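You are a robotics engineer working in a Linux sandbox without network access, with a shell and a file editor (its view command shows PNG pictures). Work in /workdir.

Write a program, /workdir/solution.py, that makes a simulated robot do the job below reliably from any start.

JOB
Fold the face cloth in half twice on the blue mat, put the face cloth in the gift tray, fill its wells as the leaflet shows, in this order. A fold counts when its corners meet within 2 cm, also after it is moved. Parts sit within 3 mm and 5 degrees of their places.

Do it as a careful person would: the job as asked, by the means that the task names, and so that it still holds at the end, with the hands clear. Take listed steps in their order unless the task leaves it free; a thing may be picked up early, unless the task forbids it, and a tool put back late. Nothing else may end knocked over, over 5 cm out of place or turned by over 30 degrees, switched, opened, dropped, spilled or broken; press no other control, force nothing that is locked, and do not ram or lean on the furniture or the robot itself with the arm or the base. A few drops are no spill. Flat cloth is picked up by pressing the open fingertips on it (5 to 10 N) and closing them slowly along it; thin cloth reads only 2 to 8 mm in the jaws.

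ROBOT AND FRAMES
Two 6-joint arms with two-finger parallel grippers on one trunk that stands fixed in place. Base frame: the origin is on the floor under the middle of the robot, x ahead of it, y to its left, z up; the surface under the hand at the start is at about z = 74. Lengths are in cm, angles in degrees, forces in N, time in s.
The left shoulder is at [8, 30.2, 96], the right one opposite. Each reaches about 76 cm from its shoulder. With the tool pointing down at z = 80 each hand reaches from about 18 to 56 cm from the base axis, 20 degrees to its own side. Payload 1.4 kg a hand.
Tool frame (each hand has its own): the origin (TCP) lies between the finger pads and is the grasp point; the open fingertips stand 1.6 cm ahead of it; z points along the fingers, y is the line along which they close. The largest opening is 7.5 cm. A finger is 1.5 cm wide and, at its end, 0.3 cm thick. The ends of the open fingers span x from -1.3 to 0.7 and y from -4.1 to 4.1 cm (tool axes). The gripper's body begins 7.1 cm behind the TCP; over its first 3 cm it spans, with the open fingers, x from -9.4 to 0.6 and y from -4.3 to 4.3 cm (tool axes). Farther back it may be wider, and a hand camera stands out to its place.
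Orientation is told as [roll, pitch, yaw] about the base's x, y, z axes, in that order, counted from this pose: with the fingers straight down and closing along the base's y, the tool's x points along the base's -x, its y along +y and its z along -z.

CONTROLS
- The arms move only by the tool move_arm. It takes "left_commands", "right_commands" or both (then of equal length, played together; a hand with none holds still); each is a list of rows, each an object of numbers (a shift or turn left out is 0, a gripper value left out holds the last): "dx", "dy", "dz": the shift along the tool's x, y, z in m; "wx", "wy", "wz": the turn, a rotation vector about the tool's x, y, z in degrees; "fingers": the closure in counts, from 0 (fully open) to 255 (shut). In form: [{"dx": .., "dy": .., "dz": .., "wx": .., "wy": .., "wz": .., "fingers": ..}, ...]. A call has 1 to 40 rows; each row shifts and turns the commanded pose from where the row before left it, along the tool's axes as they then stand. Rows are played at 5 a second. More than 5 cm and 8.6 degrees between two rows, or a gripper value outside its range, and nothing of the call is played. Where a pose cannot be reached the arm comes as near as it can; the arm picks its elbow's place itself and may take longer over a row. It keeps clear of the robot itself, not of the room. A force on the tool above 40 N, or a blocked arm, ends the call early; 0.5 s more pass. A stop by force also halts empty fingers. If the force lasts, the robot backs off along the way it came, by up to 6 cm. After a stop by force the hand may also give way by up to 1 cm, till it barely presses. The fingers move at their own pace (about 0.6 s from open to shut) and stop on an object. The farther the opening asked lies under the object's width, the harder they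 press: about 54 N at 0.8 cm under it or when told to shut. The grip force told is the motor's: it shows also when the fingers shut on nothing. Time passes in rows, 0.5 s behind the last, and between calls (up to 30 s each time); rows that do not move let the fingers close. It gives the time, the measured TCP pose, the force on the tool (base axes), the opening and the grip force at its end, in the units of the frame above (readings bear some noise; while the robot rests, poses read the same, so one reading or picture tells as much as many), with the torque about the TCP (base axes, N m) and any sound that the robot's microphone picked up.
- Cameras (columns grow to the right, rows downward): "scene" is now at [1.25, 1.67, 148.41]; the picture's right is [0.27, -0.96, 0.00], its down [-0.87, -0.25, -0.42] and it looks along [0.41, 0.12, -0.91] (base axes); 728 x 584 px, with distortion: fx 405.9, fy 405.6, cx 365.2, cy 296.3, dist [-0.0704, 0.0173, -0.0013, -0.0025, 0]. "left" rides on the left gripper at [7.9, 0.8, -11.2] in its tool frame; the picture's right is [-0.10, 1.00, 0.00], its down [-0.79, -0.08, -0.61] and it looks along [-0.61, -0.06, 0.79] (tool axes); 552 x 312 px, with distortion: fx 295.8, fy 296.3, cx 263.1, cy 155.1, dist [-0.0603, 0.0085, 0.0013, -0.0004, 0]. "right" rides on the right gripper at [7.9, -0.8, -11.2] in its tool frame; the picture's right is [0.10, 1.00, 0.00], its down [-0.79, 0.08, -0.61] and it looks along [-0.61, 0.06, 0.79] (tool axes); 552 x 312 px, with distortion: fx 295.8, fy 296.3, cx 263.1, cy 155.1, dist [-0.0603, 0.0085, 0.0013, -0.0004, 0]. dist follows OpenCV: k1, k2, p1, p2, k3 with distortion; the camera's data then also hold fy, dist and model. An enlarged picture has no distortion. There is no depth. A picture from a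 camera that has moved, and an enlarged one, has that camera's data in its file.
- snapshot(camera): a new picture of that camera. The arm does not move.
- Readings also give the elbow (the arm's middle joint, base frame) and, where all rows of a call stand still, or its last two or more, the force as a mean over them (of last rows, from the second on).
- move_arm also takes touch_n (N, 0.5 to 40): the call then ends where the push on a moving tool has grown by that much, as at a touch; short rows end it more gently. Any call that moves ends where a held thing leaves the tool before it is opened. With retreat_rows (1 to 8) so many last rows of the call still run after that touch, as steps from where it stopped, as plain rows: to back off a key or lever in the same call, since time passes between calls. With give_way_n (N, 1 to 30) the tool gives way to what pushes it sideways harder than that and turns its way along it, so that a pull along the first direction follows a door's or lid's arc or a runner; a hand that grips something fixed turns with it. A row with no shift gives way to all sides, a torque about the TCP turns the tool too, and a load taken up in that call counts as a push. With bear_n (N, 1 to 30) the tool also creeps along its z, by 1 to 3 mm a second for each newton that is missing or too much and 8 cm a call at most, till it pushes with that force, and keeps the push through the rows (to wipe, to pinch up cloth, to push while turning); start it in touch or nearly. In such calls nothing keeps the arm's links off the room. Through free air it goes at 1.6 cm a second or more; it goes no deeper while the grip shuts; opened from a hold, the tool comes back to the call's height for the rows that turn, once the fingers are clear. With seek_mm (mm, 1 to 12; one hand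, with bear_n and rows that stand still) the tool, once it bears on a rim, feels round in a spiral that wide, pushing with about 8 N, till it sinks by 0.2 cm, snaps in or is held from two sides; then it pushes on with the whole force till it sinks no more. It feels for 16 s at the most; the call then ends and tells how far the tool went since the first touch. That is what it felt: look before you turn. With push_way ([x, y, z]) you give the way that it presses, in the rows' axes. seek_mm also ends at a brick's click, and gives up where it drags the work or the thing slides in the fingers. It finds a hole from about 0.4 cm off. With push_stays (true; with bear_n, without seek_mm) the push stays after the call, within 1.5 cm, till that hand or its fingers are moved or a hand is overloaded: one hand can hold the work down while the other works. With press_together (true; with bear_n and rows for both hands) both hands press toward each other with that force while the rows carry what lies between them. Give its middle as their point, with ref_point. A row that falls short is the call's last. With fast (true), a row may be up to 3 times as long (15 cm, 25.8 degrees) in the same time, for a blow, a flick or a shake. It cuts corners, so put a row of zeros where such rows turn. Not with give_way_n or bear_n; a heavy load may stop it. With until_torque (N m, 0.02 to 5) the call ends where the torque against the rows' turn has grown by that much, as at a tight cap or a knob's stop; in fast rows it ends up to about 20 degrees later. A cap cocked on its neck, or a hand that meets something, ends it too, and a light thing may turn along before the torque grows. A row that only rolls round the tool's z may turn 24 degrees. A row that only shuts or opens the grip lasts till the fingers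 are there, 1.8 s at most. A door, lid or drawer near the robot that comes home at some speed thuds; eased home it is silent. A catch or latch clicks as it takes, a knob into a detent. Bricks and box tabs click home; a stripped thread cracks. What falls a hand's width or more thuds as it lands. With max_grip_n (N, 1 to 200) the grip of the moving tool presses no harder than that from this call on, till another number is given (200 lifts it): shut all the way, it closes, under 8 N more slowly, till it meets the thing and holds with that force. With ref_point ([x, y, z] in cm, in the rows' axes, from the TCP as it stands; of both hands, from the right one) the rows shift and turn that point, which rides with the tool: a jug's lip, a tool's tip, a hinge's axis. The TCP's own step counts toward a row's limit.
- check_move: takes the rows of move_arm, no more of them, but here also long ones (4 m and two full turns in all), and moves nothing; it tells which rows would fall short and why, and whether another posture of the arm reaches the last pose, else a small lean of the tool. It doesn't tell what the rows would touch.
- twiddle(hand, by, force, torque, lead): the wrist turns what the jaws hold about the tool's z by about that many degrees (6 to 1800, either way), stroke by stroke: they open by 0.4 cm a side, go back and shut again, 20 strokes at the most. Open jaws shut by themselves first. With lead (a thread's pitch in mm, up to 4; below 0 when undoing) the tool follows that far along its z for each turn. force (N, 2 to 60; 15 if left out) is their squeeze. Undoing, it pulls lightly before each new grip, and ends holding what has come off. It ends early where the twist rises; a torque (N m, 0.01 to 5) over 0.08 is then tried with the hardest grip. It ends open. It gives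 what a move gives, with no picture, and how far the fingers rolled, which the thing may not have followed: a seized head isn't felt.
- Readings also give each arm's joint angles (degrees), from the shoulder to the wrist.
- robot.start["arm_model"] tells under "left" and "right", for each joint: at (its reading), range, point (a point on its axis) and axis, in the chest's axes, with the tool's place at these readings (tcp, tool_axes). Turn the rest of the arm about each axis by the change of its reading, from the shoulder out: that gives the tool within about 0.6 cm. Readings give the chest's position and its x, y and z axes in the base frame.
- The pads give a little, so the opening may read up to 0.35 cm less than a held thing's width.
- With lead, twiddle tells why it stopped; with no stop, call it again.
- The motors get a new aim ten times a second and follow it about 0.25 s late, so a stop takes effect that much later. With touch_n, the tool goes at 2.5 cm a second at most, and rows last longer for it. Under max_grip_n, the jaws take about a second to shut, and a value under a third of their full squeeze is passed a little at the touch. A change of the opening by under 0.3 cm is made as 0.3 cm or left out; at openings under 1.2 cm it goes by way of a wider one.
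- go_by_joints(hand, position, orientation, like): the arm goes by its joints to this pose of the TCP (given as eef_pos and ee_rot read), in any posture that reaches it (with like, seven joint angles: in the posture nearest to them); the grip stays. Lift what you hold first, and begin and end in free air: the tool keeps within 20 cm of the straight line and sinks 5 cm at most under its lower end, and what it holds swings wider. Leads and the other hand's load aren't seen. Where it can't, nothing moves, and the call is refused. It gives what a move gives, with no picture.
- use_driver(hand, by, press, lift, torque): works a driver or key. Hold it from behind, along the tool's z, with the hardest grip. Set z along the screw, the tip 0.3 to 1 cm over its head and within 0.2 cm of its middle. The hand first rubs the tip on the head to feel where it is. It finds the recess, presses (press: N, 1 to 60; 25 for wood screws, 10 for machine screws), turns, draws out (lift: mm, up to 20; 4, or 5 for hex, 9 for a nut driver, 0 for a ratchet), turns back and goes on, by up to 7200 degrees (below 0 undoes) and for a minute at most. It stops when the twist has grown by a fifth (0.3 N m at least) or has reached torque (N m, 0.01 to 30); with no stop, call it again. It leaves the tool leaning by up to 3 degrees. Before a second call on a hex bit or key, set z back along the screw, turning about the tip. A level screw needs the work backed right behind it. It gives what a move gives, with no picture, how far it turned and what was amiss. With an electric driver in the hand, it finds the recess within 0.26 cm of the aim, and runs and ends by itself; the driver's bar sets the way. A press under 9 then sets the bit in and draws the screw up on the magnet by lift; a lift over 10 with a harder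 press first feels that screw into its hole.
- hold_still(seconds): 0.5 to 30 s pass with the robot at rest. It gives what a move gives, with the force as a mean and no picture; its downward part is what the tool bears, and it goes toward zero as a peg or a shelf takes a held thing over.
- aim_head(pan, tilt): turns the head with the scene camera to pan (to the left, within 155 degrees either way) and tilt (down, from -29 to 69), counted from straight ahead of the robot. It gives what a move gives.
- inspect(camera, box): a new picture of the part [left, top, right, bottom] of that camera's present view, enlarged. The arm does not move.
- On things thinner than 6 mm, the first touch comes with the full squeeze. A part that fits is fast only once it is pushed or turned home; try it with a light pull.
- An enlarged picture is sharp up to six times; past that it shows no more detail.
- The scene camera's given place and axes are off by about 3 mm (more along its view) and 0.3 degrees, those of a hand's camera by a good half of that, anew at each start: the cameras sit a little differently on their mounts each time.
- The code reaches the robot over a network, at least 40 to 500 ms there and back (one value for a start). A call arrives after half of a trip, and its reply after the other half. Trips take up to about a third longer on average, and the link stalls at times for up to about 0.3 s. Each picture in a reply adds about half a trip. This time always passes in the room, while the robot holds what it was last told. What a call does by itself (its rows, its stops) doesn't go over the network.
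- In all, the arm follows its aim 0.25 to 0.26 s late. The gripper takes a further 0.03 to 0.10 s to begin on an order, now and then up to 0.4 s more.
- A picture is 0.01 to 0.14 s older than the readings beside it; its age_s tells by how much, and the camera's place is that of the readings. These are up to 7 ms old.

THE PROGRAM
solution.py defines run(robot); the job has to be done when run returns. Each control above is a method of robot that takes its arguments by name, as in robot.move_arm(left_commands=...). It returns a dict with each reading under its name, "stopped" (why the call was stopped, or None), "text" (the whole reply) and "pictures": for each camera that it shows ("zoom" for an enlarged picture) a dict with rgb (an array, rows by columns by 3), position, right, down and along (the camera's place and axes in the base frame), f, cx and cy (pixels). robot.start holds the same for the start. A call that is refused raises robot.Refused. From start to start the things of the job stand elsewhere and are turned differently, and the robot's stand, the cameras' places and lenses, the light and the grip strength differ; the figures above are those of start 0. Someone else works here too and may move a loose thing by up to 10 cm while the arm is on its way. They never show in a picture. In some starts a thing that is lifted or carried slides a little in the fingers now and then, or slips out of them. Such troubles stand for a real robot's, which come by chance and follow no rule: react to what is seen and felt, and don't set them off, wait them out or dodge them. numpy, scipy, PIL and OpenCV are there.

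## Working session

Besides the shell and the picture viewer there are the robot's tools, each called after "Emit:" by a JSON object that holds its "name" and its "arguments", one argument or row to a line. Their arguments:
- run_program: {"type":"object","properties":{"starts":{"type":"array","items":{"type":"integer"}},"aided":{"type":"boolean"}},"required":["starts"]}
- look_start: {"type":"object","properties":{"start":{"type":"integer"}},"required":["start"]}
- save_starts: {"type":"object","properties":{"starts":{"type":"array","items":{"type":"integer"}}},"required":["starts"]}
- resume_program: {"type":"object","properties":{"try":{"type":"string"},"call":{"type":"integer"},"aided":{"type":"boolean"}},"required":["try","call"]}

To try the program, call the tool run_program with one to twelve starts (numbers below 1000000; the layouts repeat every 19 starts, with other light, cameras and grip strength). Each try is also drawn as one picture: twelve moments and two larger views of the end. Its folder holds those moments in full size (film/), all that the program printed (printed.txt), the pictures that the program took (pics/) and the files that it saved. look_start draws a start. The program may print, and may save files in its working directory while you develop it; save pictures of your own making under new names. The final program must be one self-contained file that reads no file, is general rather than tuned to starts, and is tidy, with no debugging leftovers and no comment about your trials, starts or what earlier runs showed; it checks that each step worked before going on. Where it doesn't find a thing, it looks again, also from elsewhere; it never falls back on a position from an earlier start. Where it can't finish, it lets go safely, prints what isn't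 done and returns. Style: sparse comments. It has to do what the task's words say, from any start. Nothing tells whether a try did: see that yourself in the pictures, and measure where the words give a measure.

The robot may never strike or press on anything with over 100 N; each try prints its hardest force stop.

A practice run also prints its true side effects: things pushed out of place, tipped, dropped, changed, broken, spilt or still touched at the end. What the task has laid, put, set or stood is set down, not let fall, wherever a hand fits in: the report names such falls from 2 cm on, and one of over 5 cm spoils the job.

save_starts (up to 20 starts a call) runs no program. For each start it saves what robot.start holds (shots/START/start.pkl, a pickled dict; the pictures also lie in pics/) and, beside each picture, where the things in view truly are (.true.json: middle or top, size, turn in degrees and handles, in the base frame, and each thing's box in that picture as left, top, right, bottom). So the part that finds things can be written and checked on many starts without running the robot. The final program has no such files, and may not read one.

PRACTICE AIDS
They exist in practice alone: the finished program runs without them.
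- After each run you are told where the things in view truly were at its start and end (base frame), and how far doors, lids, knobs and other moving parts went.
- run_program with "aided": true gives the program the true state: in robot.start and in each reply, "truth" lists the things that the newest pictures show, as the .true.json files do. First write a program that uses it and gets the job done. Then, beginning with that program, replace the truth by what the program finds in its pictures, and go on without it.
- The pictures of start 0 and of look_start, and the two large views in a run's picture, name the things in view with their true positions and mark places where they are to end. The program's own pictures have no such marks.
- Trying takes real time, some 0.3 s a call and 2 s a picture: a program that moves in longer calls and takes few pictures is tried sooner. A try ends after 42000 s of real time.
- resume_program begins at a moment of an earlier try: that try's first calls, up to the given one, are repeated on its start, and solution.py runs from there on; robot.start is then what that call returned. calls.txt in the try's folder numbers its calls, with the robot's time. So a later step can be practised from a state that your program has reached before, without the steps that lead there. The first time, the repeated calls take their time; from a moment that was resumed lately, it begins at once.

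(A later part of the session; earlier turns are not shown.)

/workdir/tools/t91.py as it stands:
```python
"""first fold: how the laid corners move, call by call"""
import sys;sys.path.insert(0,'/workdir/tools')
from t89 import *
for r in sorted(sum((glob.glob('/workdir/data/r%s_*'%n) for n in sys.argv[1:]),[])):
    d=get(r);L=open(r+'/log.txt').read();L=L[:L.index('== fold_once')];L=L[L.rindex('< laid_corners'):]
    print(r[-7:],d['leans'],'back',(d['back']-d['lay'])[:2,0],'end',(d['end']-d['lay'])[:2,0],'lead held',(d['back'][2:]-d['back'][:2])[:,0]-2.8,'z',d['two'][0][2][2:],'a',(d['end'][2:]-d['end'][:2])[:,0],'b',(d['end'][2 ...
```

```bash
cd /workdir && cat src/i_worker.py src/c_motion.py
```

```text
class Worker(Body):
    """The robot at the table: what it has seen there, and its ways between the things."""
    PARKED = {'left': (116, 33, 99, 0, 0, 0), 'right': (-35, 24, 98, 0, 0, 0)}
    GAZES = ((24, 58), (50, 62), (-8, 62))

    def __init__(self, robot):
        super().__init__(robot)
        self.room = Room()
        self.gaze = self.view = self.mat = self.mat_front = self.mat_area = self.back = None
        self.tray = self.board = self.ground = None
        self.goods, self.found, self.packed, self.cloth_packed = make_goods(), {}, [], False
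        self.doubts, self.trail = [], 52

    def raised(self, hand, pose, z):
        """That pose, lifted to at least z and drawn in as far as the arm needs for it."""
        polar = hand.kin.polar(*pose)
        if polar[2] >= z:
            return pose
        x = grid(np.arange(0, 12, 1.5), np.arange(0, 31, 10))
        x = x[np.argsort(x[:, 0] + x[:, 1] / 5)]
        polar[2] = z
        p, R = hand.kin.pose(polar - x[:, :1] * [0, 1, 0, 0, 0, 0] - x[:, 1:] * [0, 0, 0, 0, 0, 1])
        best = np.minimum(hand.margin(p, R), 2.5).argmax()
        return p[best], R[best]

    def route(self, hand, p, R):
        """The way up, and the way round and down to this pose, as low as it can be."""
        hand.resync()
        load, enough, bulges = (None, 1.5, (0,)) if hand.load is None else (hand.load.points, 1.1, (0, 5, -5, 10, -10, 15, -15))
        for z, bulge in product(np.arange(MAT_Z + 3, MAT_Z + 27, 1.5 if load is None else 0.8), bulges):
            start, goal = self.raised(hand, hand.aim, z), self.raised(hand, (p, R), z)
            poses = hand.kin.arc(start, goal, 48, bulge)
            if bulge and hand.margin(*poses)[4:-4].min() < 3:
                continue
            gaps = self.room.clearance(hand, *poses, hand.opening, (), load)
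            if gaps.min() > enough or gaps.min() > min(gaps[0], gaps[-1]) - 0.2 and z > MAT_Z + 12:
                break
        else:
            bulge = 0
        count = 1 + int(max(dist(start[0], goal[0]) / 6 + abs(bulge) / 2, np.linalg.norm(to_rotvec(start[1].T @ goal[1])) / 22,
                            abs(hand.kin.polar(*start)[3] - hand.kin.polar(*goal)[3]) / 22))
        onward = list(zip(*hand.kin.arc(start, goal, count, bulge))) + [(p, R)] * int(goal[0][2] > p[2] + 0.01)
        return [start] * (start is not hand.aim), onward

    def travel(self, hand, p, R):
        up, onward = self.route(hand, p, R)
        if up:
            self.move({hand: up})
            self.settle([hand], 0.4, 1)
        self.move({hand: onward}, step=4.3 if hand.load is None else 3.1)

    def parked(self, hand):
        return dist(hand.p, hand.kin.pose(self.PARKED[hand.name])[0]) < 3

    def park(self, *hands):
        paths = {hand: sum(self.route(hand, *hand.kin.pose(self.PARKED[hand.name])), [])
                 for hand in hands or self.hands if not self.parked(hand)}
        if paths:
            length = max(map(len, paths.values()))
            self.move({hand: path + path[-1:] * (length - len(path)) for hand, path in paths.items()})

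    def turn_head(self, gaze):
        if gaze != self.gaze:
            self.robot.aim_head(pan=gaze[0], tilt=gaze[1])
            self.gaze, self.view = gaze, self.snap()

    def find_mat(self):
        self.turn_head(self.GAZES[0])
        self.mat = mat_colour(self.view, cover(self.view, [at(rectangle((18, 35), (42, 20)), MAT_Z)]))
        blue = colour_shares(self.view, self.mat)['mat']
        strip = grid(np.arange(20.5, 40, 0.25), np.arange(-5, 45, 1.0), [MAT_Z]).reshape(-1, 50, 3)
        rows = sample(blue, self.view.project(strip)).mean(1)
        self.mat_front = strip[np.argmax(rows > 0.6 * rows.max()), 0, 0]
        patches = ndi.label(ndi.binary_opening(blue > 0.5, iterations=2))[0]
        largest = patches == 1 + np.bincount(patches.ravel(), minlength=2)[1:].argmax()
        self.mat_area = outline_round(self.view.on_level(np.argwhere(largest)[::7, ::-1], MAT_Z))

    def spot_wooden(self, kind, known, hiding=()):
        """The tray or the board, where it was known to be or elsewhere in view; None if it is not made out."""
        for thing, enough in [(copy.copy(known), 0.6)] * (known is not None) + [(None, 0.5)]:
            if thing is None:
                view = self.snap()
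                thing = search_wooden(view, kind, self.robot_in(view) | cover(view, hiding), known)
            view = self.zoom(self.view, thing.box(), 10)
            hidden = self.robot_in(view) | cover(view, list(hiding) + (self.contents(thing) if kind is Tray else []))
            if fit_wooden(view, thing, (10, 6, 4, 3, 2), hidden) > enough:
                return thing

    def find_wooden(self, kind, known):
        for gaze in self.GAZES:
            self.turn_head(gaze)
            thing = self.spot_wooden(kind, known)
            if thing:
                break
        self.turn_head(self.GAZES[0])
        if not thing:
            raise Mishap('the %s is not to be seen' % kind.__name__.lower())
        return thing

    def find_tray(self):
        self.note_tray(self.find_wooden(Tray, self.tray))

    def tray_moved(self, hiding=()):
        """Looks, as far as the arms and these solids let it be seen, whether the tray is still in its place."""
        tray = self.spot_wooden(Tray, self.tray, hiding)
        if tray and dist(tray.box(), self.tray.box()).max() > 0.7:
            self.hold_still(2)
            self.note_tray(self.spot_wooden(Tray, tray, hiding) or tray)
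            return True
        return False

    def note_tray(self, tray):
        self.tray = tray
        self.room.put('tray', tray.solids())
        self.room.put('cloth', self.cloth_solid(tray))
        for good in self.packed:
            self.place(seated(good, tray))
        self.back = max(59.0, tray.box()[:, 0].max() + 2)
        self.room.put('leaflet', [at(rectangle((15, 45), (self.back + 15 + step / 3, 10)), MAT_Z + step + 6) for step in range(0, 25, 6)])

    def cloth_solid(self, tray):
        return [tray.world(grid((-14.7, 1.7), (-8.2, 8.2), (0.5, 4.0)))] * self.cloth_packed

    def contents(self, tray):
        return self.cloth_solid(tray) + [seated(good, tray).solid() for good in self.packed]

    def place(self, found):
        self.found[found.good.name] = found
        self.room.put(found.good.name, [found.solid()])

    def lose(self, good, near):
        """Forgets where a good is; the search for it begins near there."""
        self.found.pop(good.name, None)
        self.room.put(good.name, [])
        self.trail = near[1]

    def doubt(self, found):
        self.doubts.append(found)
        self.lose(found.good, found.p)

    def others(self, good):
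        return [found.solid() for found in self.found.values() if found.good is not good]

    def sight(self, view, near, hiding=(), floor=0.0):
        return Sight(view, self.mat, near, self.robot_in(view) | cover(view, hiding), floor)

    def follow_goods(self):
        """Fits the loose goods anew where they were, and forgets those that have gone."""
        known = [found for found in self.found.values() if found.good not in self.packed]
        if known:
            points = np.vstack([found.solid() for found in known])
            sight = self.sight(self.zoom(self.view, points, 12), points.mean(0))
        for before in known:
            found = refit(sight, before, self.ground, (0.3, 0.3, 3, 3, 3), (0.2, 0.15, 0.1, 0.08, 0.08))
            self.place(found)
            if found.score < max(0.7, 0.8 * before.score):
                self.lose(found.good, found.p)

    def search(self, goods, area, hiding=()):
        """The likeliest poses of these goods in that part of the table."""
        view = self.zoom(self.view, [at(area, MAT_Z), at(area, MAT_Z + 6)])
        sight = self.sight(view, at(area.mean(0), MAT_Z), self.others(None) + list(hiding))
        return [found for found in (seek_good(sight, good, self.ground, area) for good in goods) if found]

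    def seek_goods(self):
        """Searches the mat, part by part, and then the tray for the goods whose places are not known."""
        def lost():
            return [good for good in self.goods if good.name not in self.found]
        strips = [(self.trail, 0.0)] + [(y, 0.1) for y in (52, 14, -22) if abs(y - self.trail) > 8]
        parts = [(rectangle((23, 26), (37, y)), [self.tray.box()], odds) for y, odds in strips] + [(self.tray.box()[:4, :2], [], 0.2)]
        options = []
        for gaze, (area, hiding, odds) in product(self.GAZES, parts):
            if not lost():
                break
            self.turn_head(gaze)
            for found in self.search(lost(), area, hiding):
                doubts = sum(doubt.good is found.good and dist(doubt.p, found.p) < 2.5 for doubt in self.doubts)
                options.append((found.score - odds - 0.12 * doubts, found))
            enough = 1.03 if hiding else 0.8 if gaze != self.GAZES[-1] else 0.62
            for worth, found in sorted(options, key=lambda option: -option[0]):
                if worth > enough and found.good in lost():
                    self.place(found)
        self.turn_head(self.GAZES[0])

    def close_look(self, found):
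        """The good's pose from an enlarged picture, whichever way up it lies."""
        sight, good = self.sight(self.zoom(self.view, found.solid(), 12), found.p), found.good
        other = seek_good(sight, good, self.ground, circle(4, found.p[:2]))
        fits = [refit(sight, one, self.ground, (0.2, 0.2, 3, 6, 6), FINE) for one in (found, other) if one]
        self.place(fits[-1] if fits[-1].score > fits[0].score + 0.04 else fits[0])
        return self.found[good.name]

    def survey(self):
        self.find_tray()
        self.board = self.find_wooden(Board, self.board)
        self.room.put('board', [self.board.box()])
        self.ground = Ground(self.board, self.tray, self.cloth_packed)
        self.follow_goods()
        self.seek_goods()

    def fingers_in(self, view, hand):
        return cover(view, [solid @ hand.R.T + hand.p for solid in finger_solids(hand.opening)], 4)

    def robot_in(self, view):
        """A mask of the arms and their stand in a picture of the scene camera."""
        cube, solids = grid((-1, 1), (-1, 1), (-1, 1)), [STAND]
        for hand in self.hands:
            joints = hand.kin.chain(hand.p, hand.R)[1][1:5]
            solids += [np.vstack([a + 4.5 * cube, b + 4.5 * cube]) for a, b in zip(joints, joints[1:])]
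            parts = finger_solids(hand.opening) + [CAMERA + 2 * cube, hand.kin.wrist + UP * 3 + 4.5 * cube]
            parts += [] if hand.load is None else [hand.load.points]
            solids += [part @ hand.R.T + hand.p for part in parts]
        return cover(view, solids, 2)

    def view_tray(self, hand):
        """Looks at the tray with the wrist turned three ways, and more if a look fails."""
        x = grid(np.arange(-180, 180, 15), np.arange(-10, 41, 10), (-20, 0, 20), (22, 26, 30, 34), (2, 8))
        R = grip_axes(*x[:, :3].T)
        gaze = R @ unit([-0.55, 0, 0.84])
        p = self.tray.world(x[:, 4:] * [1, 0, 0]) - gaze * x[:, 3:4] - R @ CAMERA
        fit = np.nonzero((p[:, 2] > MAT_Z + 9) & (self.room.ease(hand, p, R, 7.5) > 1.9))[0]
        roll = hand.kin.chain(p[fit], R[fit])[0][:, 5]
        cost = x[fit, 3] / 8 + 3 * gaze[fit, 2] + abs(x[fit, 2]) / 60 - x[fit, 4] / 12
        for tried, wanted in enumerate((-70, 0, 70, 35, -35)):
            if len(hand.looks) >= 3 or tried - len(hand.looks) > 1 or not len(fit):
                break
            best = fit[np.argmin(cost + abs(roll - wanted) / 20)]
            self.travel(hand, p[best], R[best])
            view = self.snap(hand)
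            placed = place_camera(view, self.tray, self.fingers_in(view, hand), (6.0, 2.0) if len(hand.looks) < 2 else (2.0, 0.7))
            if placed:
                hand.learn(view.shifted(placed[0]), placed[1])
        self.park(hand)

    def calibrate(self, hand):
        """Learns an arm's errors; looks taken while the tray was moved are thrown away."""
        for _ in range(3):
            before = self.tray.box()
            self.view_tray(hand)
            self.find_tray()
            if dist(before, self.tray.box()).max() < 0.4 and len(hand.looks) > 1:
                return
            hand.forget()
        raise Mishap('the %s camera does not make out the tray' % hand.name)

    def get_ready(self):
        self.park()
        self.find_mat()
        self.survey()
        for hand in self.hands:
            self.calibrate(hand)


class Mishap(Exception):
    """A step did not work."""


def persist(step, back_off, done, most):
    """Repeats a step until the work is done, and backs off after each mishap."""
    mishap = None
    for _ in range(most):
        try:
            if mishap:
                print('Trying again, as %s.' % mishap)
                back_off()
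            mishap = None
            step()
        except Mishap as raised:
            mishap = raised
        if done():
            return
    raise mishap or Mishap('the tries ran out')


class Hand:
    """One arm. Its joints read with constant errors, which are learnt from its camera's pictures of the tray."""
    # Joint offsets, turn and shift of the arm's base, turn and shift of the camera's mount.
    FAULT_SPREAD = np.array([0.6, 0.6, 0.7, 2.5, 2.5, 3.0] + [0.3] * 3 + [0.5] * 3 + [0.2] * 6)
    PLAY = np.array([0.25] * 3 + [0.1] * 3)

    def __init__(self, name, start):
        self.name, self.side = name, 1 if name == 'left' else -1
        self.kin = Kinematics(start['arm_model'][name], np.array(start['chest position'], float))
        self.fault, self.looks, self.load = np.zeros(18), [], None
        self.read(start)
        self.resync()
        self.width = self.opening

    def forget(self):
        self.fault, self.looks = np.zeros(18), []
        self.p, self.R = self.reading
        self.resync()

    def read(self, reply):
        self.reading = np.array(reply[self.name + '_eef_pos'], float), from_rpy(reply[self.name + '_ee_rot'])
        self.opening, self.grip = float(reply[self.name + '_opening']), float(reply[self.name + '_gripper_force'])
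        self.p, self.R = self.true(*self.reading, self.fault)

    def resync(self):
        self.order, self.aim = self.reading, (self.p, self.R)

    def true(self, p, R, fault):
        """Where the tool truly is when it is read at this pose."""
        _, points, axes = self.kin.chain(p, R)
        spins = [axis * offset for axis, offset in zip(axes, fault)]
        for point, spin in zip(points[::-1] + [at((40, 0), MAT_Z)], spins[::-1] + [fault[6:9]]):
            Q = from_rotvec(spin)
            p, R = point + apply(Q, p - point), Q @ R
        return p + fault[9:12], R

    def told(self, p, R, rounds=4):
        """The pose to ask for, to get the tool truly to this one."""
        q, Q = p, R
        for _ in range(rounds):
            a, A = self.true(q, Q, self.fault)
            q, Q = q + p - a, R @ A.swapaxes(-1, -2) @ Q
        return q, Q

    def margin(self, p, R):
        return self.kin.margin(*self.told(p, R, 1))

    def camera(self, mount, reading, fault):
        p, R = self.true(*reading, fault)
        return p + R @ (mount[0] + fault[15:]), R @ from_rotvec(fault[12:15]) @ mount[1]

    def learn(self, view, covariance):
        """Takes in a picture whose camera has been put in its true place."""
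        def misses(fault):
            found = [fault / self.FAULT_SPREAD]
            for view, weight in self.looks:
                p, R = self.camera(view.mount, view.reading, fault)
                found.append(weight @ np.r_[to_rotvec(R @ view.R.T), p - view.pos])
            return np.concatenate(found)
        self.looks.append((view, np.linalg.cholesky(np.linalg.inv(covariance + np.diag(self.PLAY ** 2))).T))
        self.fault = least_squares(misses, self.fault, loss='soft_l1', f_scale=2, diff_step=1e-4, max_nfev=8).x
        self.p, self.R = self.true(*self.reading, self.fault)
        self.aim = self.true(*self.order, self.fault)

    def rows_to(self, order, count, width):
        (start, axes), rows = self.order, []
        whole = to_rotvec(axes.T @ order[1])
        for share in np.arange(1, count + 1) / count:
            p, R = self.order
            q, Q = self.kin.within_reach(start + (order[0] - start) * share, axes @ from_rotvec(whole * share))
            shift, spin = R.T @ (q - p), to_rotvec(R.T @ Q)
            shift, spin = (v * min(1, most / (np.linalg.norm(v) + 1e-9)) for v, most in ((shift, 4.95), (spin, 8.5)))
            rows.append(dict(zip(('dx', 'dy', 'dz', 'wx', 'wy', 'wz'), np.r_[(shift / 100).round(5), spin.round(2)].tolist())))
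            if width != self.width:
                rows[-1]['fingers'] = counts(self.width + (width - self.width) * share)
            self.order = p + R @ shift, R @ from_rotvec(spin)
        self.width = width
        return rows


def counts(width):
    return int(round(255 * (1 - np.clip(width, 0, 7.5) / 7.5)))


class Body:
    """The robot's calls, in true poses."""

    def __init__(self, robot):
        self.robot = robot
        self.hands = self.left, self.right = Hand('left', robot.start), Hand('right', robot.start)

    def note(self, reply):
        for hand in self.hands:
            if hand.name + '_eef_pos' in reply:
                hand.read(reply)
        return reply

    def play(self, rows, may_stop=False, **options):
        for first in range(0, max(map(len, rows.values())), 40):
            commands = {hand.name + '_commands': some[first:first + 40] for hand, some in rows.items()}
            try:
                reply = self.note(self.robot.move_arm(**commands, **options))
            except self.robot.Refused as refusal:
                reply = {'stopped': 'a move was refused: %s' % refusal}
            stop = reply['stopped'] or next((key for key in reply if 'out of reach' in key), None)
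            if stop or 'bear_n' in options:
                for hand in rows:
                    hand.resync()
            if stop and not may_stop:
                raise Mishap(stop)
            if stop:
                return stop

    def move(self, paths, step=4.3, spin=7.5, **options):
        """Straight lines through {hand: [(place, axes), ...]}, the hands in step; a third entry is the opening."""
        rows = {hand: [] for hand in paths}
        for goals in zip(*paths.values()):
            orders = [hand.told(np.asarray(goal[0], float), goal[1]) for hand, goal in zip(paths, goals)]
            count = max(max(dist(p, hand.order[0]) / step, np.linalg.norm(to_rotvec(hand.order[1].T @ R)) / spin)
                        for hand, (p, R) in zip(paths, orders))
            for hand, goal, order in zip(paths, goals, orders):
                rows[hand] += hand.rows_to(order, max(1, int(np.ceil(count))), goal[2] if len(goal) > 2 else hand.width)
                hand.aim = np.asarray(goal[0], float), goal[1]
        return self.play(rows, **options)

    def go(self, hand, p, R=None, **options):
        return self.move({hand: [(p, hand.aim[1] if R is None else R)]}, **options)

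    def stay(self, hand, count, **options):
        return self.play({hand: [{'dx': 0.0}] * count}, **options)

    def hold_still(self, seconds):
        self.note(self.robot.hold_still(seconds=seconds))

    def jaws(self, hands, width, **options):
        for hand in hands:
            hand.width = width
        return self.play({hand: [{'fingers': counts(width)}] for hand in hands}, **options)

    def settle(self, hands, within=0.12, rounds=3):
        """Makes up for what the soft joints leave the tools short of their aims."""
        aims = {hand: [hand.aim] for hand in hands}
        for _ in range(rounds):
            if all(dist(hand.p, hand.aim[0]) < within for hand in hands):
                break
            for hand in hands:
                hand.resync()
            self.move(aims)

    def snap(self, hand=None):
        camera = hand.name if hand else 'scene'
        view = View(self.note(self.robot.snapshot(camera=camera))['pictures'][camera])
        if hand:
            p, R = view.reading = hand.reading
            view.mount = R.T @ (view.pos - p), R.T @ view.R
            view.pos, view.R = hand.camera(view.mount, view.reading, hand.fault)
        return view

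    def zoom(self, view, points, pad=6):
        px = view.project(np.reshape(points, (-1, 3)))
        lo = np.clip(px.min(0) - pad, 0, [view.w - 20, view.h - 20])
        hi = np.clip(px.max(0) + pad, lo + 19, [view.w - 1, view.h - 1])
        box = [int(lo[0]), int(lo[1]), int(hi[0]), int(hi[1])]
        return View(self.note(self.robot.inspect(camera='scene', box=box))['pictures']['zoom'])
```

```bash
cd /workdir && cat tools/full.sh; cat exp/log.py; cat exp/glog.py; cat exp/full.py; cat exp/cloth.py; cat tools/t76.py
```

```text
#!/bin/bash
# whole program + logging -> solution.py
cd /workdir; cat src/*.py exp/log.py exp/glog.py exp/full.py "$@" > solution.py; python3 -m py_compile solution.py && wc -l solution.py; python3 -m pyflakes solution.py 2>/dev/null | head


import pickle, time, traceback
np.set_printoptions(precision=1, suppress=True, linewidth=200)
TRAYS = {0: [43.5, -9.1], 1: [34.8, -13.6], 2: [33.3, 1.6], 3: [38.1, -16.0], 4: [35.0, -18.1], 5: [38.8, -7.8], 6: [37.2, -21.2], 7: [36.2, -16.1], 8: [38.7, -21.5], 9: [35.4, -2.5], 10: [47.1, -3.0], 11: [32.5, -17.3], 12: [42.7, 0.9], 13: [35.2, -19.8], 14: [35.6, -18.7], 15: [36.8, -6.4], 16: [33.3, -14.8], 17: [33.2, -5.3], 18: [35.6, -12.1]}
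ARM_MODEL = {'left': {'at': [-7.2, 15.17, 0.0, 92.04, 72.65, 90.25, -7.48], 'range': [[-148.0, 173.0], [-88.0, 118.0], [0.0, 0.0], [2.0, 175.0], [-88.0, 88.0], [2.0, 178.0], [-118.0, 118.0]], 'point': [[6.0, 30.0, -4.09], [7.98, 30.25, 0.0], [7.98, 30.25, 0.0], [14.84, 31.11, 25.48], [39.82, 34.27, 23.96], [43.76, 34.77, 16.57], [39.85, 34.29, 13.03]], 'axis': [[0.0, 0.0, -1.0], [-0.1253, 0.9921, 0.0], [0.0, 0.0, 0.0], [-0.1253, 0.9921, 0.0], [-0.1253, 0.9921, 0.0], [0.9921, 0.1253, 0.0025], [-0.0019, -0.0046, 1.0]], 'slides': [False, False, False, False, False, False, False], 'tcp': [35.47, 34.37, -0.08], 'tool_axes': [[-1.0, 0.0049, -0.0019], [0.0049, 1.0, 0.0046], [0.0019, 0.0046, -1.0]]}, 'right': {'at': [49.86, 28.6, 0.0, 73.27, 77.72, 89.64, 49.62], 'range': [[-148.0, 173.0], [-88.0, 118.0], [0.0, 0.0], [2.0, 175.0], [-88.0, 88.0], [2.0, 178.0], [-118.0, 118.0]], 'point': [[6.0, -30.0, -4.09], [7.29, -28.47, 0.0], [7.29, -28.47, 0.0], [15.43, -18.81, 23.18], [31.68, 0.46, 24.01], [34.27, 3.52, 16.64], [31.72, 0.54, 13.08]], 'axis': [[0.0, 0.0, 1.0], [-0.7645, 0.6446, 0.0], [0.0, 0.0, 0.0], [-0.7645, 0.6446, 0.0], [-0.7645, 0.6446, 0.0], [-0.6446, -0.7645, -0.0072], [-0.0001, 0.0096, -1.0]], 'slides': [False, False, False, False, False, False, False], 'tcp': [27.32, 0.64, -0.01], 'tool_axes': [[-1.0, -0.0042, 0.0001], [-0.0042, 0.9999, 0.0096], [-0.0001, 0.0096, -1.0]]}}
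T0, STATE, LOG = time.time(), {'time': 0, 'truth': {}}, []


def log(*a):
    with open('log.txt', 'a') as f:
        print('%4.0f/%4.0f' % (STATE['time'], time.time() - T0), *a, file=f)


def remember(reply):
    STATE['time'], STATE['reply'] = reply.get('time', STATE['time']), reply
    for t in reply.get('truth', []):
        if 'centre' in t:
            STATE['truth'][t['name']] = dict(t, time=STATE['time'])


def cloth():
    t = STATE['truth'].get('face cloth')
    return '' if not t else str(t['own_corners']).replace(', ', ',') + ' o%.2f t%.1f' % (t['lies_open'], t['top_z']) + ' (old)' * (t['time'] < STATE['time'] - 1)


def mismatch():
    t = STATE['truth'].get('face cloth')
    if not t:
        return ''
    c = np.array(t['own_corners'])[:, :2]
    return ' '.join('%d%d:%.1f' % (i, j, dist(c[i], c[j])) for i, j in ((0, 3), (1, 2), (0, 1), (2, 3), (0, 2), (1, 3)) if dist(c[i], c[j]) < 12)


_note, _play = Body.note, Body.play


def note(self, reply):
    remember(reply)
    return _note(self, reply)


def play(self, rows, may_stop=False, **options):
    try:
        return _play(self, rows, may_stop, **options)
    finally:
        r = STATE['reply']
        log('  ', '%dr' % max(map(len, rows.values())), *(k for k in options if k != 'push_way'), r['stopped'] or '',
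            *('%s%s e%s Fz%.0f o%.2f' % (h.name[0], h.p, (10 * (h.p - h.aim[0])).round().astype(int), r[h.name + '_force'][2], h.opening) for h in rows),
            cloth() if STATE.get('cloth') else '')
        if r['stopped'] or any('out of reach' in k for k in r):
            log('TEXT', r['text'].replace('\n', ' | ')[:900])


Body.note, Body.play = note, play


def traced(cls, *names):
    for name in names:
        def wrapper(self, *a, _f=getattr(cls, name), _n=name, **k):
            log('>', _n)
            out = _f(self, *a, **k)
            if out is not None:
                log('<', _n, str(out).replace('\n', '')[:200])
            return out
        setattr(cls, name, wrapper)


def layout(robot):
    remember(robot.start)
    robot.start.setdefault('arm_model', ARM_MODEL)
    t = STATE['truth'].get('gift tray')
    return min(TRAYS, key=lambda n: dist(TRAYS[n], t['centre'][:2])) if t else -1


def rel(ahead):
    c = np.array(STATE['truth']['face cloth']['own_corners'])[:, :2]
    M = np.array([way(ahead), way(ahead + 90)])[:, :2]
    pairs = [(i, j) for i in range(4) for j in range(i) if dist(c[i], c[j]) < 12]
    return ' '.join('%d-%d(%.1f %.1f)' % (i, j, *(M @ (c[i] - c[j]))) for i, j in pairs if i + j != 2 and i + j != 4) + ' max %.1f' % max([dist(c[i], c[j]) for i, j in pairs] or [99])

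NAMES = dict(tin='balm tin', fizzer='bath fizzer', bottle='bath oil bottle', brush='nail brush', soap='lilac soap')
TRUE_WELL = {k: v.mean(0) for k, v in Tray.WELLS.items()}


def true_good(name):
    t, tr = STATE['truth'].get(NAMES[name]), STATE['truth'].get('gift tray')
    if not t:
        return ''
    c = np.array(t['centre'], float)
    loc = (c - tr['centre']) @ turn(UP, tr['yaw'] + 90)
    off = loc[:2] - TRUE_WELL[name]
    return '%s t%s y%s' % (c, t['tilt'], t['yaw']) + (' WELL%s' % (10 * off).round().astype(int)) * int(abs(off).max() < 3) + ' (old)' * (t['time'] < STATE['time'] - 1)


def note_good(self, what, hand, view, seen, before):
    if what == 'seat':
        seat = seated(seen.good, self.worker.tray)
        log('    seat', seen.good.name, 'in %.2f (%.1f) free %.2f d%s t%.0f' % (seen.score, 10 * dist(seen.p, seat.p), before.score, (10 * (before.p - seat.p)).round().astype(int), tilt_of(before.R)), true_good(seen.good.name))
        hand = self.worker.left
    else:
        log('   ', what, 'd%s r%s s%.2f' % ((10 * (seen.p - before.p) @ (hand.R if what == 'feel' else np.eye(3))).round().astype(int),
            (to_rotvec(seen.R @ before.R.T) @ hand.R).round().astype(int), seen.score), true_good(seen.good.name))
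    im, g = view.rgb.copy(), seen.good
    eye = (view.pos - seen.p) @ seen.R
    a, b = (((eye - g.points) * n).sum(-1) > 0 for n in (g.one, g.other))
    for q in view.project(g.points[np.where(g.smooth, a ^ b, a | b)] @ seen.R.T + seen.p):
        cv2.circle(im, tuple(np.round(q * 8).astype(int)), 8, (255, 0, 0), -1, cv2.LINE_AA, 3)
    STATE['n'] = STATE.get('n', 0) + 1
    if what != 'well':
        cv2.imwrite('g%03d_%s_%s.png' % (STATE['n'], what, g.name), im[..., ::-1])
        pickle.dump(dict(view=view.__dict__, p=hand.p, R=hand.R, o=hand.opening, mat=self.worker.mat, name=g.name, before=(before.p, before.R),
                         seen=(seen.p, seen.R), truth=STATE['truth'], tray=self.worker.tray.pose), open('g%03d_%s.pkl' % (STATE['n'], what), 'wb'))


Packer.note = note_good
_plan = Planner.plan


def plan(self, found):
    STATE['good'] = found.good.name
    out = _plan(self, found)
    log('PLAN', found.good.name, found.p, 'tilt %.0f s%.2f' % (tilt_of(found.R), found.score), true_good(found.good.name), '->', out[0].name, 'yaw %.0f lean %d w%.1f fit %.1f' % (out[1].yaw, out[1].lean, out[1].width, self.best[1]), out[2])
    return out


Planner.plan = plan
_print = print


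def print(*a, **k):
    if not k:
        log('PRINT', *a)
    _print(*a, **k)

_cloth = cloth
cloth = lambda: true_good(STATE['good']) if STATE.get('good') else _cloth()
_pc = place_camera


def place_camera(*a):
    out = _pc(*a)
    log('    tray', out and 'x%s sd%s' % (out[0], (10 * np.sqrt(np.diag(out[1]))).round(1)))
    return out

traced(Folder, 'pinch', 'plan_drag', 'laid_corners', 'quad', 'corner_leads', 'unmoved', 'plan_spread', 'back_off')
traced(Worker, 'tray_moved')
traced(Packer, 'try_well', 'back_off')
_fw = fit_wooden


def fit_wooden(view, thing, reaches, hidden=None):
    out = _fw(view, thing, reaches, hidden)
    if reaches[0] == 10:
        log('    wood', type(thing).__name__, thing.pose, '%.2f' % out)
    return out


def dump(w, f):
    pickle.dump({'%.1f' % STATE['time']: ([h.fault.tolist() for h in w.hands], f.ahead, f.side)}, open('state.pkl', 'ab'))


def after(cls, name, then):
    def wrapper(self, *a, _f=getattr(cls, name), **k):
        STATE['good'] = a[0].name if name == 'pack' else STATE.get('good')
        out = _f(self, *a, **k)
        then(self, *a)
        return out
    setattr(cls, name, wrapper)


def cloth_step(name):
    def then(f):
        f.worker.snap()
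        dump(f.worker, f)
        if 'face cloth' in STATE['truth']:
            log('==', name, cloth(), f.side, rel(f.ahead))
    after(Folder, name, then)


for _n in ('fold_once', 'fold_twice', 'to_tray'):
    cloth_step(_n)
after(Packer, 'pack', lambda k, g: log('==', g.name, true_good(g.name)))
after(Worker, 'get_ready', lambda w: (log('== ready', *[(len(h.looks), h.fault[:6]) for h in w.hands], *['%s %.2f' % (n, f.score) for n, f in w.found.items()]), STATE.update(cloth=1)))
_sighted = Folder.sighted


def sighted(self, hold, height):
    out = _sighted(self, hold, height)
    log('    sighted', hold.hand.name, 'none' if out is hold else '%.2f' % ((out.edge - hold.edge) @ -way(hold.inward)), hold.edge, '%.0f' % hold.inward, 'lean', hold.lean)
    return out


Folder.sighted = sighted
_onto = Folder.onto_end


def onto_end(self, hold, corner):
    out = _onto(self, hold, corner)
    log('    onto_end %.2f' % ((out.edge - hold.edge) @ way(hold.inward)))
    return out


Folder.onto_end = onto_end
traced(Folder, 'put_back')
_bear = Packer.bear


def bear(self, hand, force, rows, **k):
    g = hand.load.good
    if force == 5 and NAMES[g.name] in STATE['truth']:
        t, tr = STATE['truth'][NAMES[g.name]], STATE['truth']['gift tray']
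        off = np.array(t['centre']) - tr['centre'] - turn(UP, tr['yaw'] + 90) @ at(TRUE_WELL[g.name], 0)
        log('    AIM', g.name, hand.name, 'lean', hand.load.lean, 'w', hand.load.width, (10 * off @ turn(UP, heading(-hand.R[:, 0]))).round()[:2])
    return _bear(self, hand, force, rows, **k)


Packer.bear = bear
_run = run


def run(robot):
    log('layout', layout(robot))
    try:
        _run(robot)
    except Exception as e:
        log(traceback.format_exc())
        print(repr(e))
    robot.aim_head(pan=0, tilt=58)
    t = STATE['truth'].get('gift tray')
    if t:
        w = Body(robot)
        w.zoom(w.snap(), np.array(t['centre']) + grid((-17, 17), (-17, 17), [0]))
        log('== end', *[n + ' ' + true_good(n).split('WELL')[-1] for n in NAMES], _cloth(), rel(0))


def _run(robot):
    w = Worker(robot)
    f = Folder(w)
    w.get_ready()
    f.fold_and_pack()
"""corner offsets (a, b) relative to corner 1 on the mat after fold 2 and in the tray after letting go; tuning"""
import sys,re,pickle,glob,numpy as np
np.set_printoptions(precision=2,suppress=True,linewidth=200)
def load(r):
    L=open(r+'/log.txt').read().split('\n')
    st={}
    with open(r+'/state.pkl','rb') as f:
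        while True:
            try: st.update(pickle.load(f))
            except EOFError: break
    _,ahead,side=list(st.values())[0]
    C=lambda l:np.array(eval(re.search(r'\[\[.*\]\]',l)[0]))
    i=[k for k,l in enumerate(L) if '== fold_twice' in l][0];j=[k for k,l in enumerate(L) if '== to_tray' in l][0]
    a=np.radians(ahead);M=np.array([[np.cos(a),np.sin(a)],[side*np.sin(a),-side*np.cos(a)]])
    c0=C([l for l in L if '== fold_once' in l][0]);u=c0[:,:2]@M.T;order=np.lexsort((c0[:,2],u[:,1]<u[:,1].mean()));order=order[[0,1,3,2]]
    one=c0[order][:,:2]@M.T
    mat=C(L[i])[order][:,:2]@M.T
    rows=[l for l in L[i:j] if re.search(r' \d+r .*\[\[',l)]
    k=[n for n,l in enumerate(rows) if re.search(r' [78]r .* o[4567]\.\d\d',l) and 'bear_n' not in l][-1]
    # heading of the lay-down from the hand's motion
    P=lambda l:np.array(re.search(r'[lr]\[([-\d. ]+)\] e',l)[1].split(),float)
    m=[l for l in L[i:j+1] if '## laid' in l]
    if m:
        d={int(a):(float(b),float(c)) for a,b,c in re.findall(r'(\d)\((\S+) (\S+) \S+\)',m[0])}
        tray=np.array([d[o] for o in order])*[1,-side]
    else:
        v=P(rows[k-5])[:2]-P(rows[k-1])[:2];an=np.arctan2(v[1],v[0])
        tray=C(rows[k+1])[order][:,:2]@np.array([[np.cos(an),np.sin(an)],[side*np.sin(an),-side*np.cos(an)]]).T
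    return np.r_[one[1]-one[0],one[2]-one[3]],mat-mat[0],tray-tray[0]
def mx(c): return np.linalg.norm(c[...,:,None,:]-c[...,None,:,:],axis=-1).max((-1,-2))
if __name__=='__main__':
    D={}
    for r in sorted(sum((glob.glob('/workdir/data/r%s_*'%n) for n in sys.argv[1:]),[])):
        try: D[r[-7:]]=load(r)
        except Exception as e: print(r,repr(e));continue
        o,m,t=D[r[-7:]];print(r[-7:],'one',o,'mat',m[1:].ravel().round(1),'%.1f'%mx(m),'d',(t-m)[1:].ravel().round(1),'%.1f'%mx(t))
    last=[k for k in D if k[:3]==sys.argv[-1]]
    mats=np.array([D[k][1] for k in last]);ds=np.array([v[2]-v[1] for v in D.values()])
    print('mat',mats.mean(0)[1:].ravel(),mats.std(0)[1:].ravel());print('d',ds.mean(0)[1:].ravel(),ds.std(0)[1:].ravel())
    def sh(s): return np.array([[0,0],[s[0],s[2]],[s[1]+s[3],s[4]-s[2]],[s[3],s[4]]])
    rng=np.random.default_rng(0);noise=rng.normal(0,0.12,(len(mats),len(ds),4,2))
    def cost(s):
        m=mats[:,None]+sh(s)+noise;v=np.maximum(mx(m),mx(m+ds[None]))
        return (1/(1+np.exp(-(v-1.9)/0.12))).mean(),(v>2).mean(),np.median(v)
    from scipy.optimize import minimize
    print('now',cost(np.zeros(5)));r=minimize(lambda s:cost(s)[0],np.zeros(5),method='Powell');print('static lead, moving lead, aside, end shift, end run',r.x,cost(r.x))
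```

```bash
cd /workdir && python3 tools/t76.py 037; python3 tools/t78.py 037; python3 tools/t91.py 037
```

```text
037_247 one [ 0.37  1.31 -0.14  1.4 ] mat [-0.   1.2  0.2  1.7  0.5  0.7] 1.7 d [ 0.1 -0.2  0.2 -0.6  0.3 -0.5] 1.2
037_248 one [ 0.34  1.09 -0.36  1.11] mat [-0.2  1.  -0.   2.5  0.1  1.4] 2.5 d [ 0.2 -0.   0.3 -0.4  0.6 -0.6] 2.1
037_249 one [0.63 1.34 0.13 1.31] mat [ 0.3  1.3 -0.3  1.7 -0.3  0.6] 1.7 d [-0.4 -0.5 -0.5 -1.  -0.3 -1. ] 1.4
037_251 one [ 0.22  0.92 -0.83  1.43] mat [-0.2  1.  -0.4  1.5  0.5  0.8] 1.5 d [ 0.1 -0.3  0.1 -0.6 -0.3 -0.7] 0.9
037_253 one [0.25 1.18 0.1  0.79] mat [-0.2  1.  -0.5  1.2  0.3 -0.3] 1.7 d [ 0.2 -0.1  0.3 -0.2 -0.  -0.2] 1.5
037_255 one [ 0.27  1.01 -0.25  1.49] mat [-0.3  0.9  0.   2.   0.2  0.6] 2.0 d [ 0.4 -0.3  0.7 -0.3  0.9 -0.4] 1.9
037_256 one [ 0.14  1.01 -0.16  0.89] mat [-0.4  0.7 -0.   1.7 -0.   0.1] 1.7 d [ 0.9  0.4  0.7 -0.1  1.2  0. ] 1.7
037_257 one [ 0.46  1.45 -0.15  1.49] mat [ 0.1  1.4 -0.3  1.9  0.   0.9] 1.9 d [ 0.7 -0.1  0.7 -0.2  0.6 -0.5] 1.7
037_259 one [0.92 1.69 0.   1.73] mat [ 0.8  1.6 -0.2  1.4  0.   1. ] 1.8 d [ 0.5 -0.1  0.4 -0.3  0.3 -0.3] 2.0
037_260 one [ 0.35  0.41 -0.52  1.24] mat [ 0.   0.4 -0.8  0.7 -0.3 -0.1] 1.1 d [ 0.2 -0.5 -0.1 -1.  -0.3 -1. ] 1.2
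037_261 one [ 0.73  1.28 -0.07  1.4 ] mat [0.3 1.2 0.  1.4 0.2 0.7] 1.4 d [ 0.1  0.  -0.  -0.2  0.2 -0.5] 1.3
037_265 one [ 0.4   0.83 -0.11  0.85] mat [-0.1  0.8 -0.1  1.2  0.3 -0.1] 1.3 d [ 0.5 -0.2  0.7 -0.3  0.6 -0.6] 1.6
mat [ 0.01  1.05 -0.2   1.56  0.12  0.53] [0.33 0.31 0.26 0.44 0.25 0.5 ]
d [ 0.28 -0.15  0.27 -0.43  0.31 -0.51] [0.32 0.24 0.36 0.29 0.48 0.28]
now (np.float64(0.38601063713836825), np.float64(0.2638888888888889), np.float64(1.7671766157199098))
static lead, moving lead, aside, end shift, end run [-0.53  0.3  -0.   -0.38 -0.34] (np.float64(0.29543863334336), np.float64(0.19444444444444445), np.float64(1.6419969207827814))
037_247  1 l lean   0 n 1 sight  1.26 depth 4.5 flap 4.9 drag -0.3 o0.65 onto -0.25 hand -2.6 z4.5 held  1.1 -3.1 open  2.2  0.8 land 3.1 2.1 err  0.6 sum 2.2 t77.0
037_248  1 l lean   0 n 1 sight  0.38 depth 3.4 flap 4.0 drag -0.1 o0.70 onto  0.22 hand -3.4 z4.6 held  2.5 -1.9 open  3.7  2.0 land 4.9 3.8 err  1.5 sum 2.1 t77.1
037_249  1 l lean   0 n 1 sight  0.64 depth 3.6 flap 4.2 drag -0.2 o0.74 onto  0.05 hand -3.3 z4.5 held  1.9 -2.5 open  3.0  2.0 land 3.8 2.7 err  0.5 sum 2.4 t76.9
037_251  1 l lean  15 n 1 sight  0.51 depth 3.8 flap 4.4 drag -0.3 o0.70 onto  0.12 hand -2.6 z4.6 held  1.4 -3.1 open  2.4  1.0 land 3.2 2.5 err  0.7 sum 1.7 t77.3
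037_253  1 l lean   0 n 1 sight  0.80 depth 3.2 flap 3.8 drag  0.0 o1.00 onto  0.09 hand -3.4 z4.5 held -0.1 -1.1 open  3.1  1.4 land 3.7 2.2 err -0.1 sum 2.5 t77.0
037_255  1 l lean  15 n 1 sight  0.39 depth 3.7 flap 4.2 drag -0.1 o0.62 onto -0.10 hand -3.3 z4.7 held  2.3 -2.4 open  3.6  1.9 land 4.5 3.1 err  0.9 sum 2.3 t77.1
037_256  1 l lean   0 n 1 sight  1.02 depth 3.0 flap 3.6 drag -0.2 o0.65 onto -0.05 hand -3.7 z4.5 held  2.6 -1.7 open  3.5  1.6 land 4.7 3.1 err  0.5 sum 2.3 t77.0
037_257  1 l lean   0 n 1 sight  1.13 depth 4.0 flap 4.4 drag -0.4 o0.70 onto -0.16 hand -2.8 z4.6 held  1.2 -3.0 open  2.5  1.1 land 3.4 2.4 err  0.7 sum 2.4 t76.9
037_259  1 l lean   0 n 1 sight  0.90 depth 3.1 flap 3.6 drag -0.1 o0.65 onto  0.17 hand -3.5 z4.6 held  1.7 -2.0 open  2.8  1.7 land 3.3 2.9 err  0.4 sum 2.0 t77.0
037_260  1 l lean   0 n 1 sight  0.37 depth 4.0 flap 4.4 drag -0.2 o0.62 onto  0.62 hand -2.7 z4.5 held  1.2 -2.4 open  2.3  1.3 land 2.9 2.1 err  0.1 sum 1.2 t77.1
037_261  1 l lean   0 n 1 sight  0.53 depth 3.3 flap 3.8 drag -0.1 o0.72 onto  0.10 hand -3.6 z4.6 held  2.1 -1.7 open  3.1  2.0 land 3.9 3.2 err  0.4 sum 1.9 t77.2
037_265  1 l lean   0 n 1 sight  0.10 depth 4.0 flap 4.6 drag  0.0 o0.93 onto  0.46 hand -2.8 z4.7 held -0.1 -1.3 open  2.6  1.5 land 3.3 2.0 err  0.1 sum 2.1 t77.2
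037_247 [30, 10] back [-0.0  0.0] end [-0.0  0.0] lead held [ 0.5  2.2] z [ 2.4  2.7] a [ 0.4 -0.1] b [-1.3 -1.4] [-0.3 -1.7] [-0.1 -0.5]
037_248 [20, 10] back [ 0.0  0.0] end [-0.1  0.1] lead held [ 0.3  0.9] z [ 2.4  3.4] a [ 0.3 -0.4] b [-1.1 -1.1] [-0.  -1.2] [ 0.1 -0.4]
037_249 [30, 10] back [-0.2  0.1] end [-0.1  0.1] lead held [ 0.5  1.4] z [ 2.8  2.5] a [ 0.6  0.1] b [-1.3 -1.3] [ 0. -1.] [ 0.1 -0.3]
037_251 [20, 10] back [-0.1 -0.0] end [-0.1  0.0] lead held [-0.0  0.2] z [ 2.1  2.5] a [ 0.2 -0.8] b [-0.9 -1.4] [-0.3 -0.5]
037_253 [20, 10] back [ 0.0  0.0] end [ 0.0  0.0] lead held [ 0.6  2.1] z [ 2.1  2.8] a [ 0.3  0.1] b [-1.2 -0.8] [-0.1 -0. ]
037_255 [20, 10] back [ 0.0  0.0] end [-0.1  0.0] lead held [ 0.3  0.3] z [ 2.4  1.9] a [ 0.3 -0.2] b [-1.0 -1.5] [-0.2  0.3]
037_256 [30, 10] back [ 0.0  0.0] end [ 0.0  0.0] lead held [ 0.3  1.6] z [ 2.4  2.3] a [ 0.1 -0.2] b [-1.0 -0.9] [-0.3 -0.3]
037_257 [30, 10] back [-0.1  0.0] end [-0.1  0.0] lead held [ 0.4  2.1] z [ 2.4  2.6] a [ 0.5 -0.1] b [-1.5 -1.5] [-0.  -1.1] [-0.2 -0.5]
037_259 [30, 10] back [-1.2  0.2] end [-1.1  0.2] lead held [ 2.5  0.7] z [ 2.1  2.0] a [ 0.9  0.0] b [-1.7 -1.7] [-1.1 -0.6] [-0.5 -0.1]
037_260 [20, 10] back [ 0.0  0.0] end [ 0.0  0.0] lead held [ 0.5  0.2] z [ 2.0  2.8] a [ 0.4 -0.5] b [-0.4 -1.2] [-0.2 -0.2]
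037_261 [20, 20] back [-0.1  0.0] end [-0.2  0.0] lead held [ 0.5  0.9] z [ 2.0  2.9] a [ 0.7 -0.1] b [-1.3 -1.4] [ 0.2 -0.9] [ 0.1 -0.2]
037_265 [20, 10] back [ 0.0  0.0] end [ 0.0 -0.1] lead held [ 0.4  0.1] z [ 2.3  2.8] a [ 0.4 -0.1] b [-0.8 -0.8] [ 0.1 -0.4]
```

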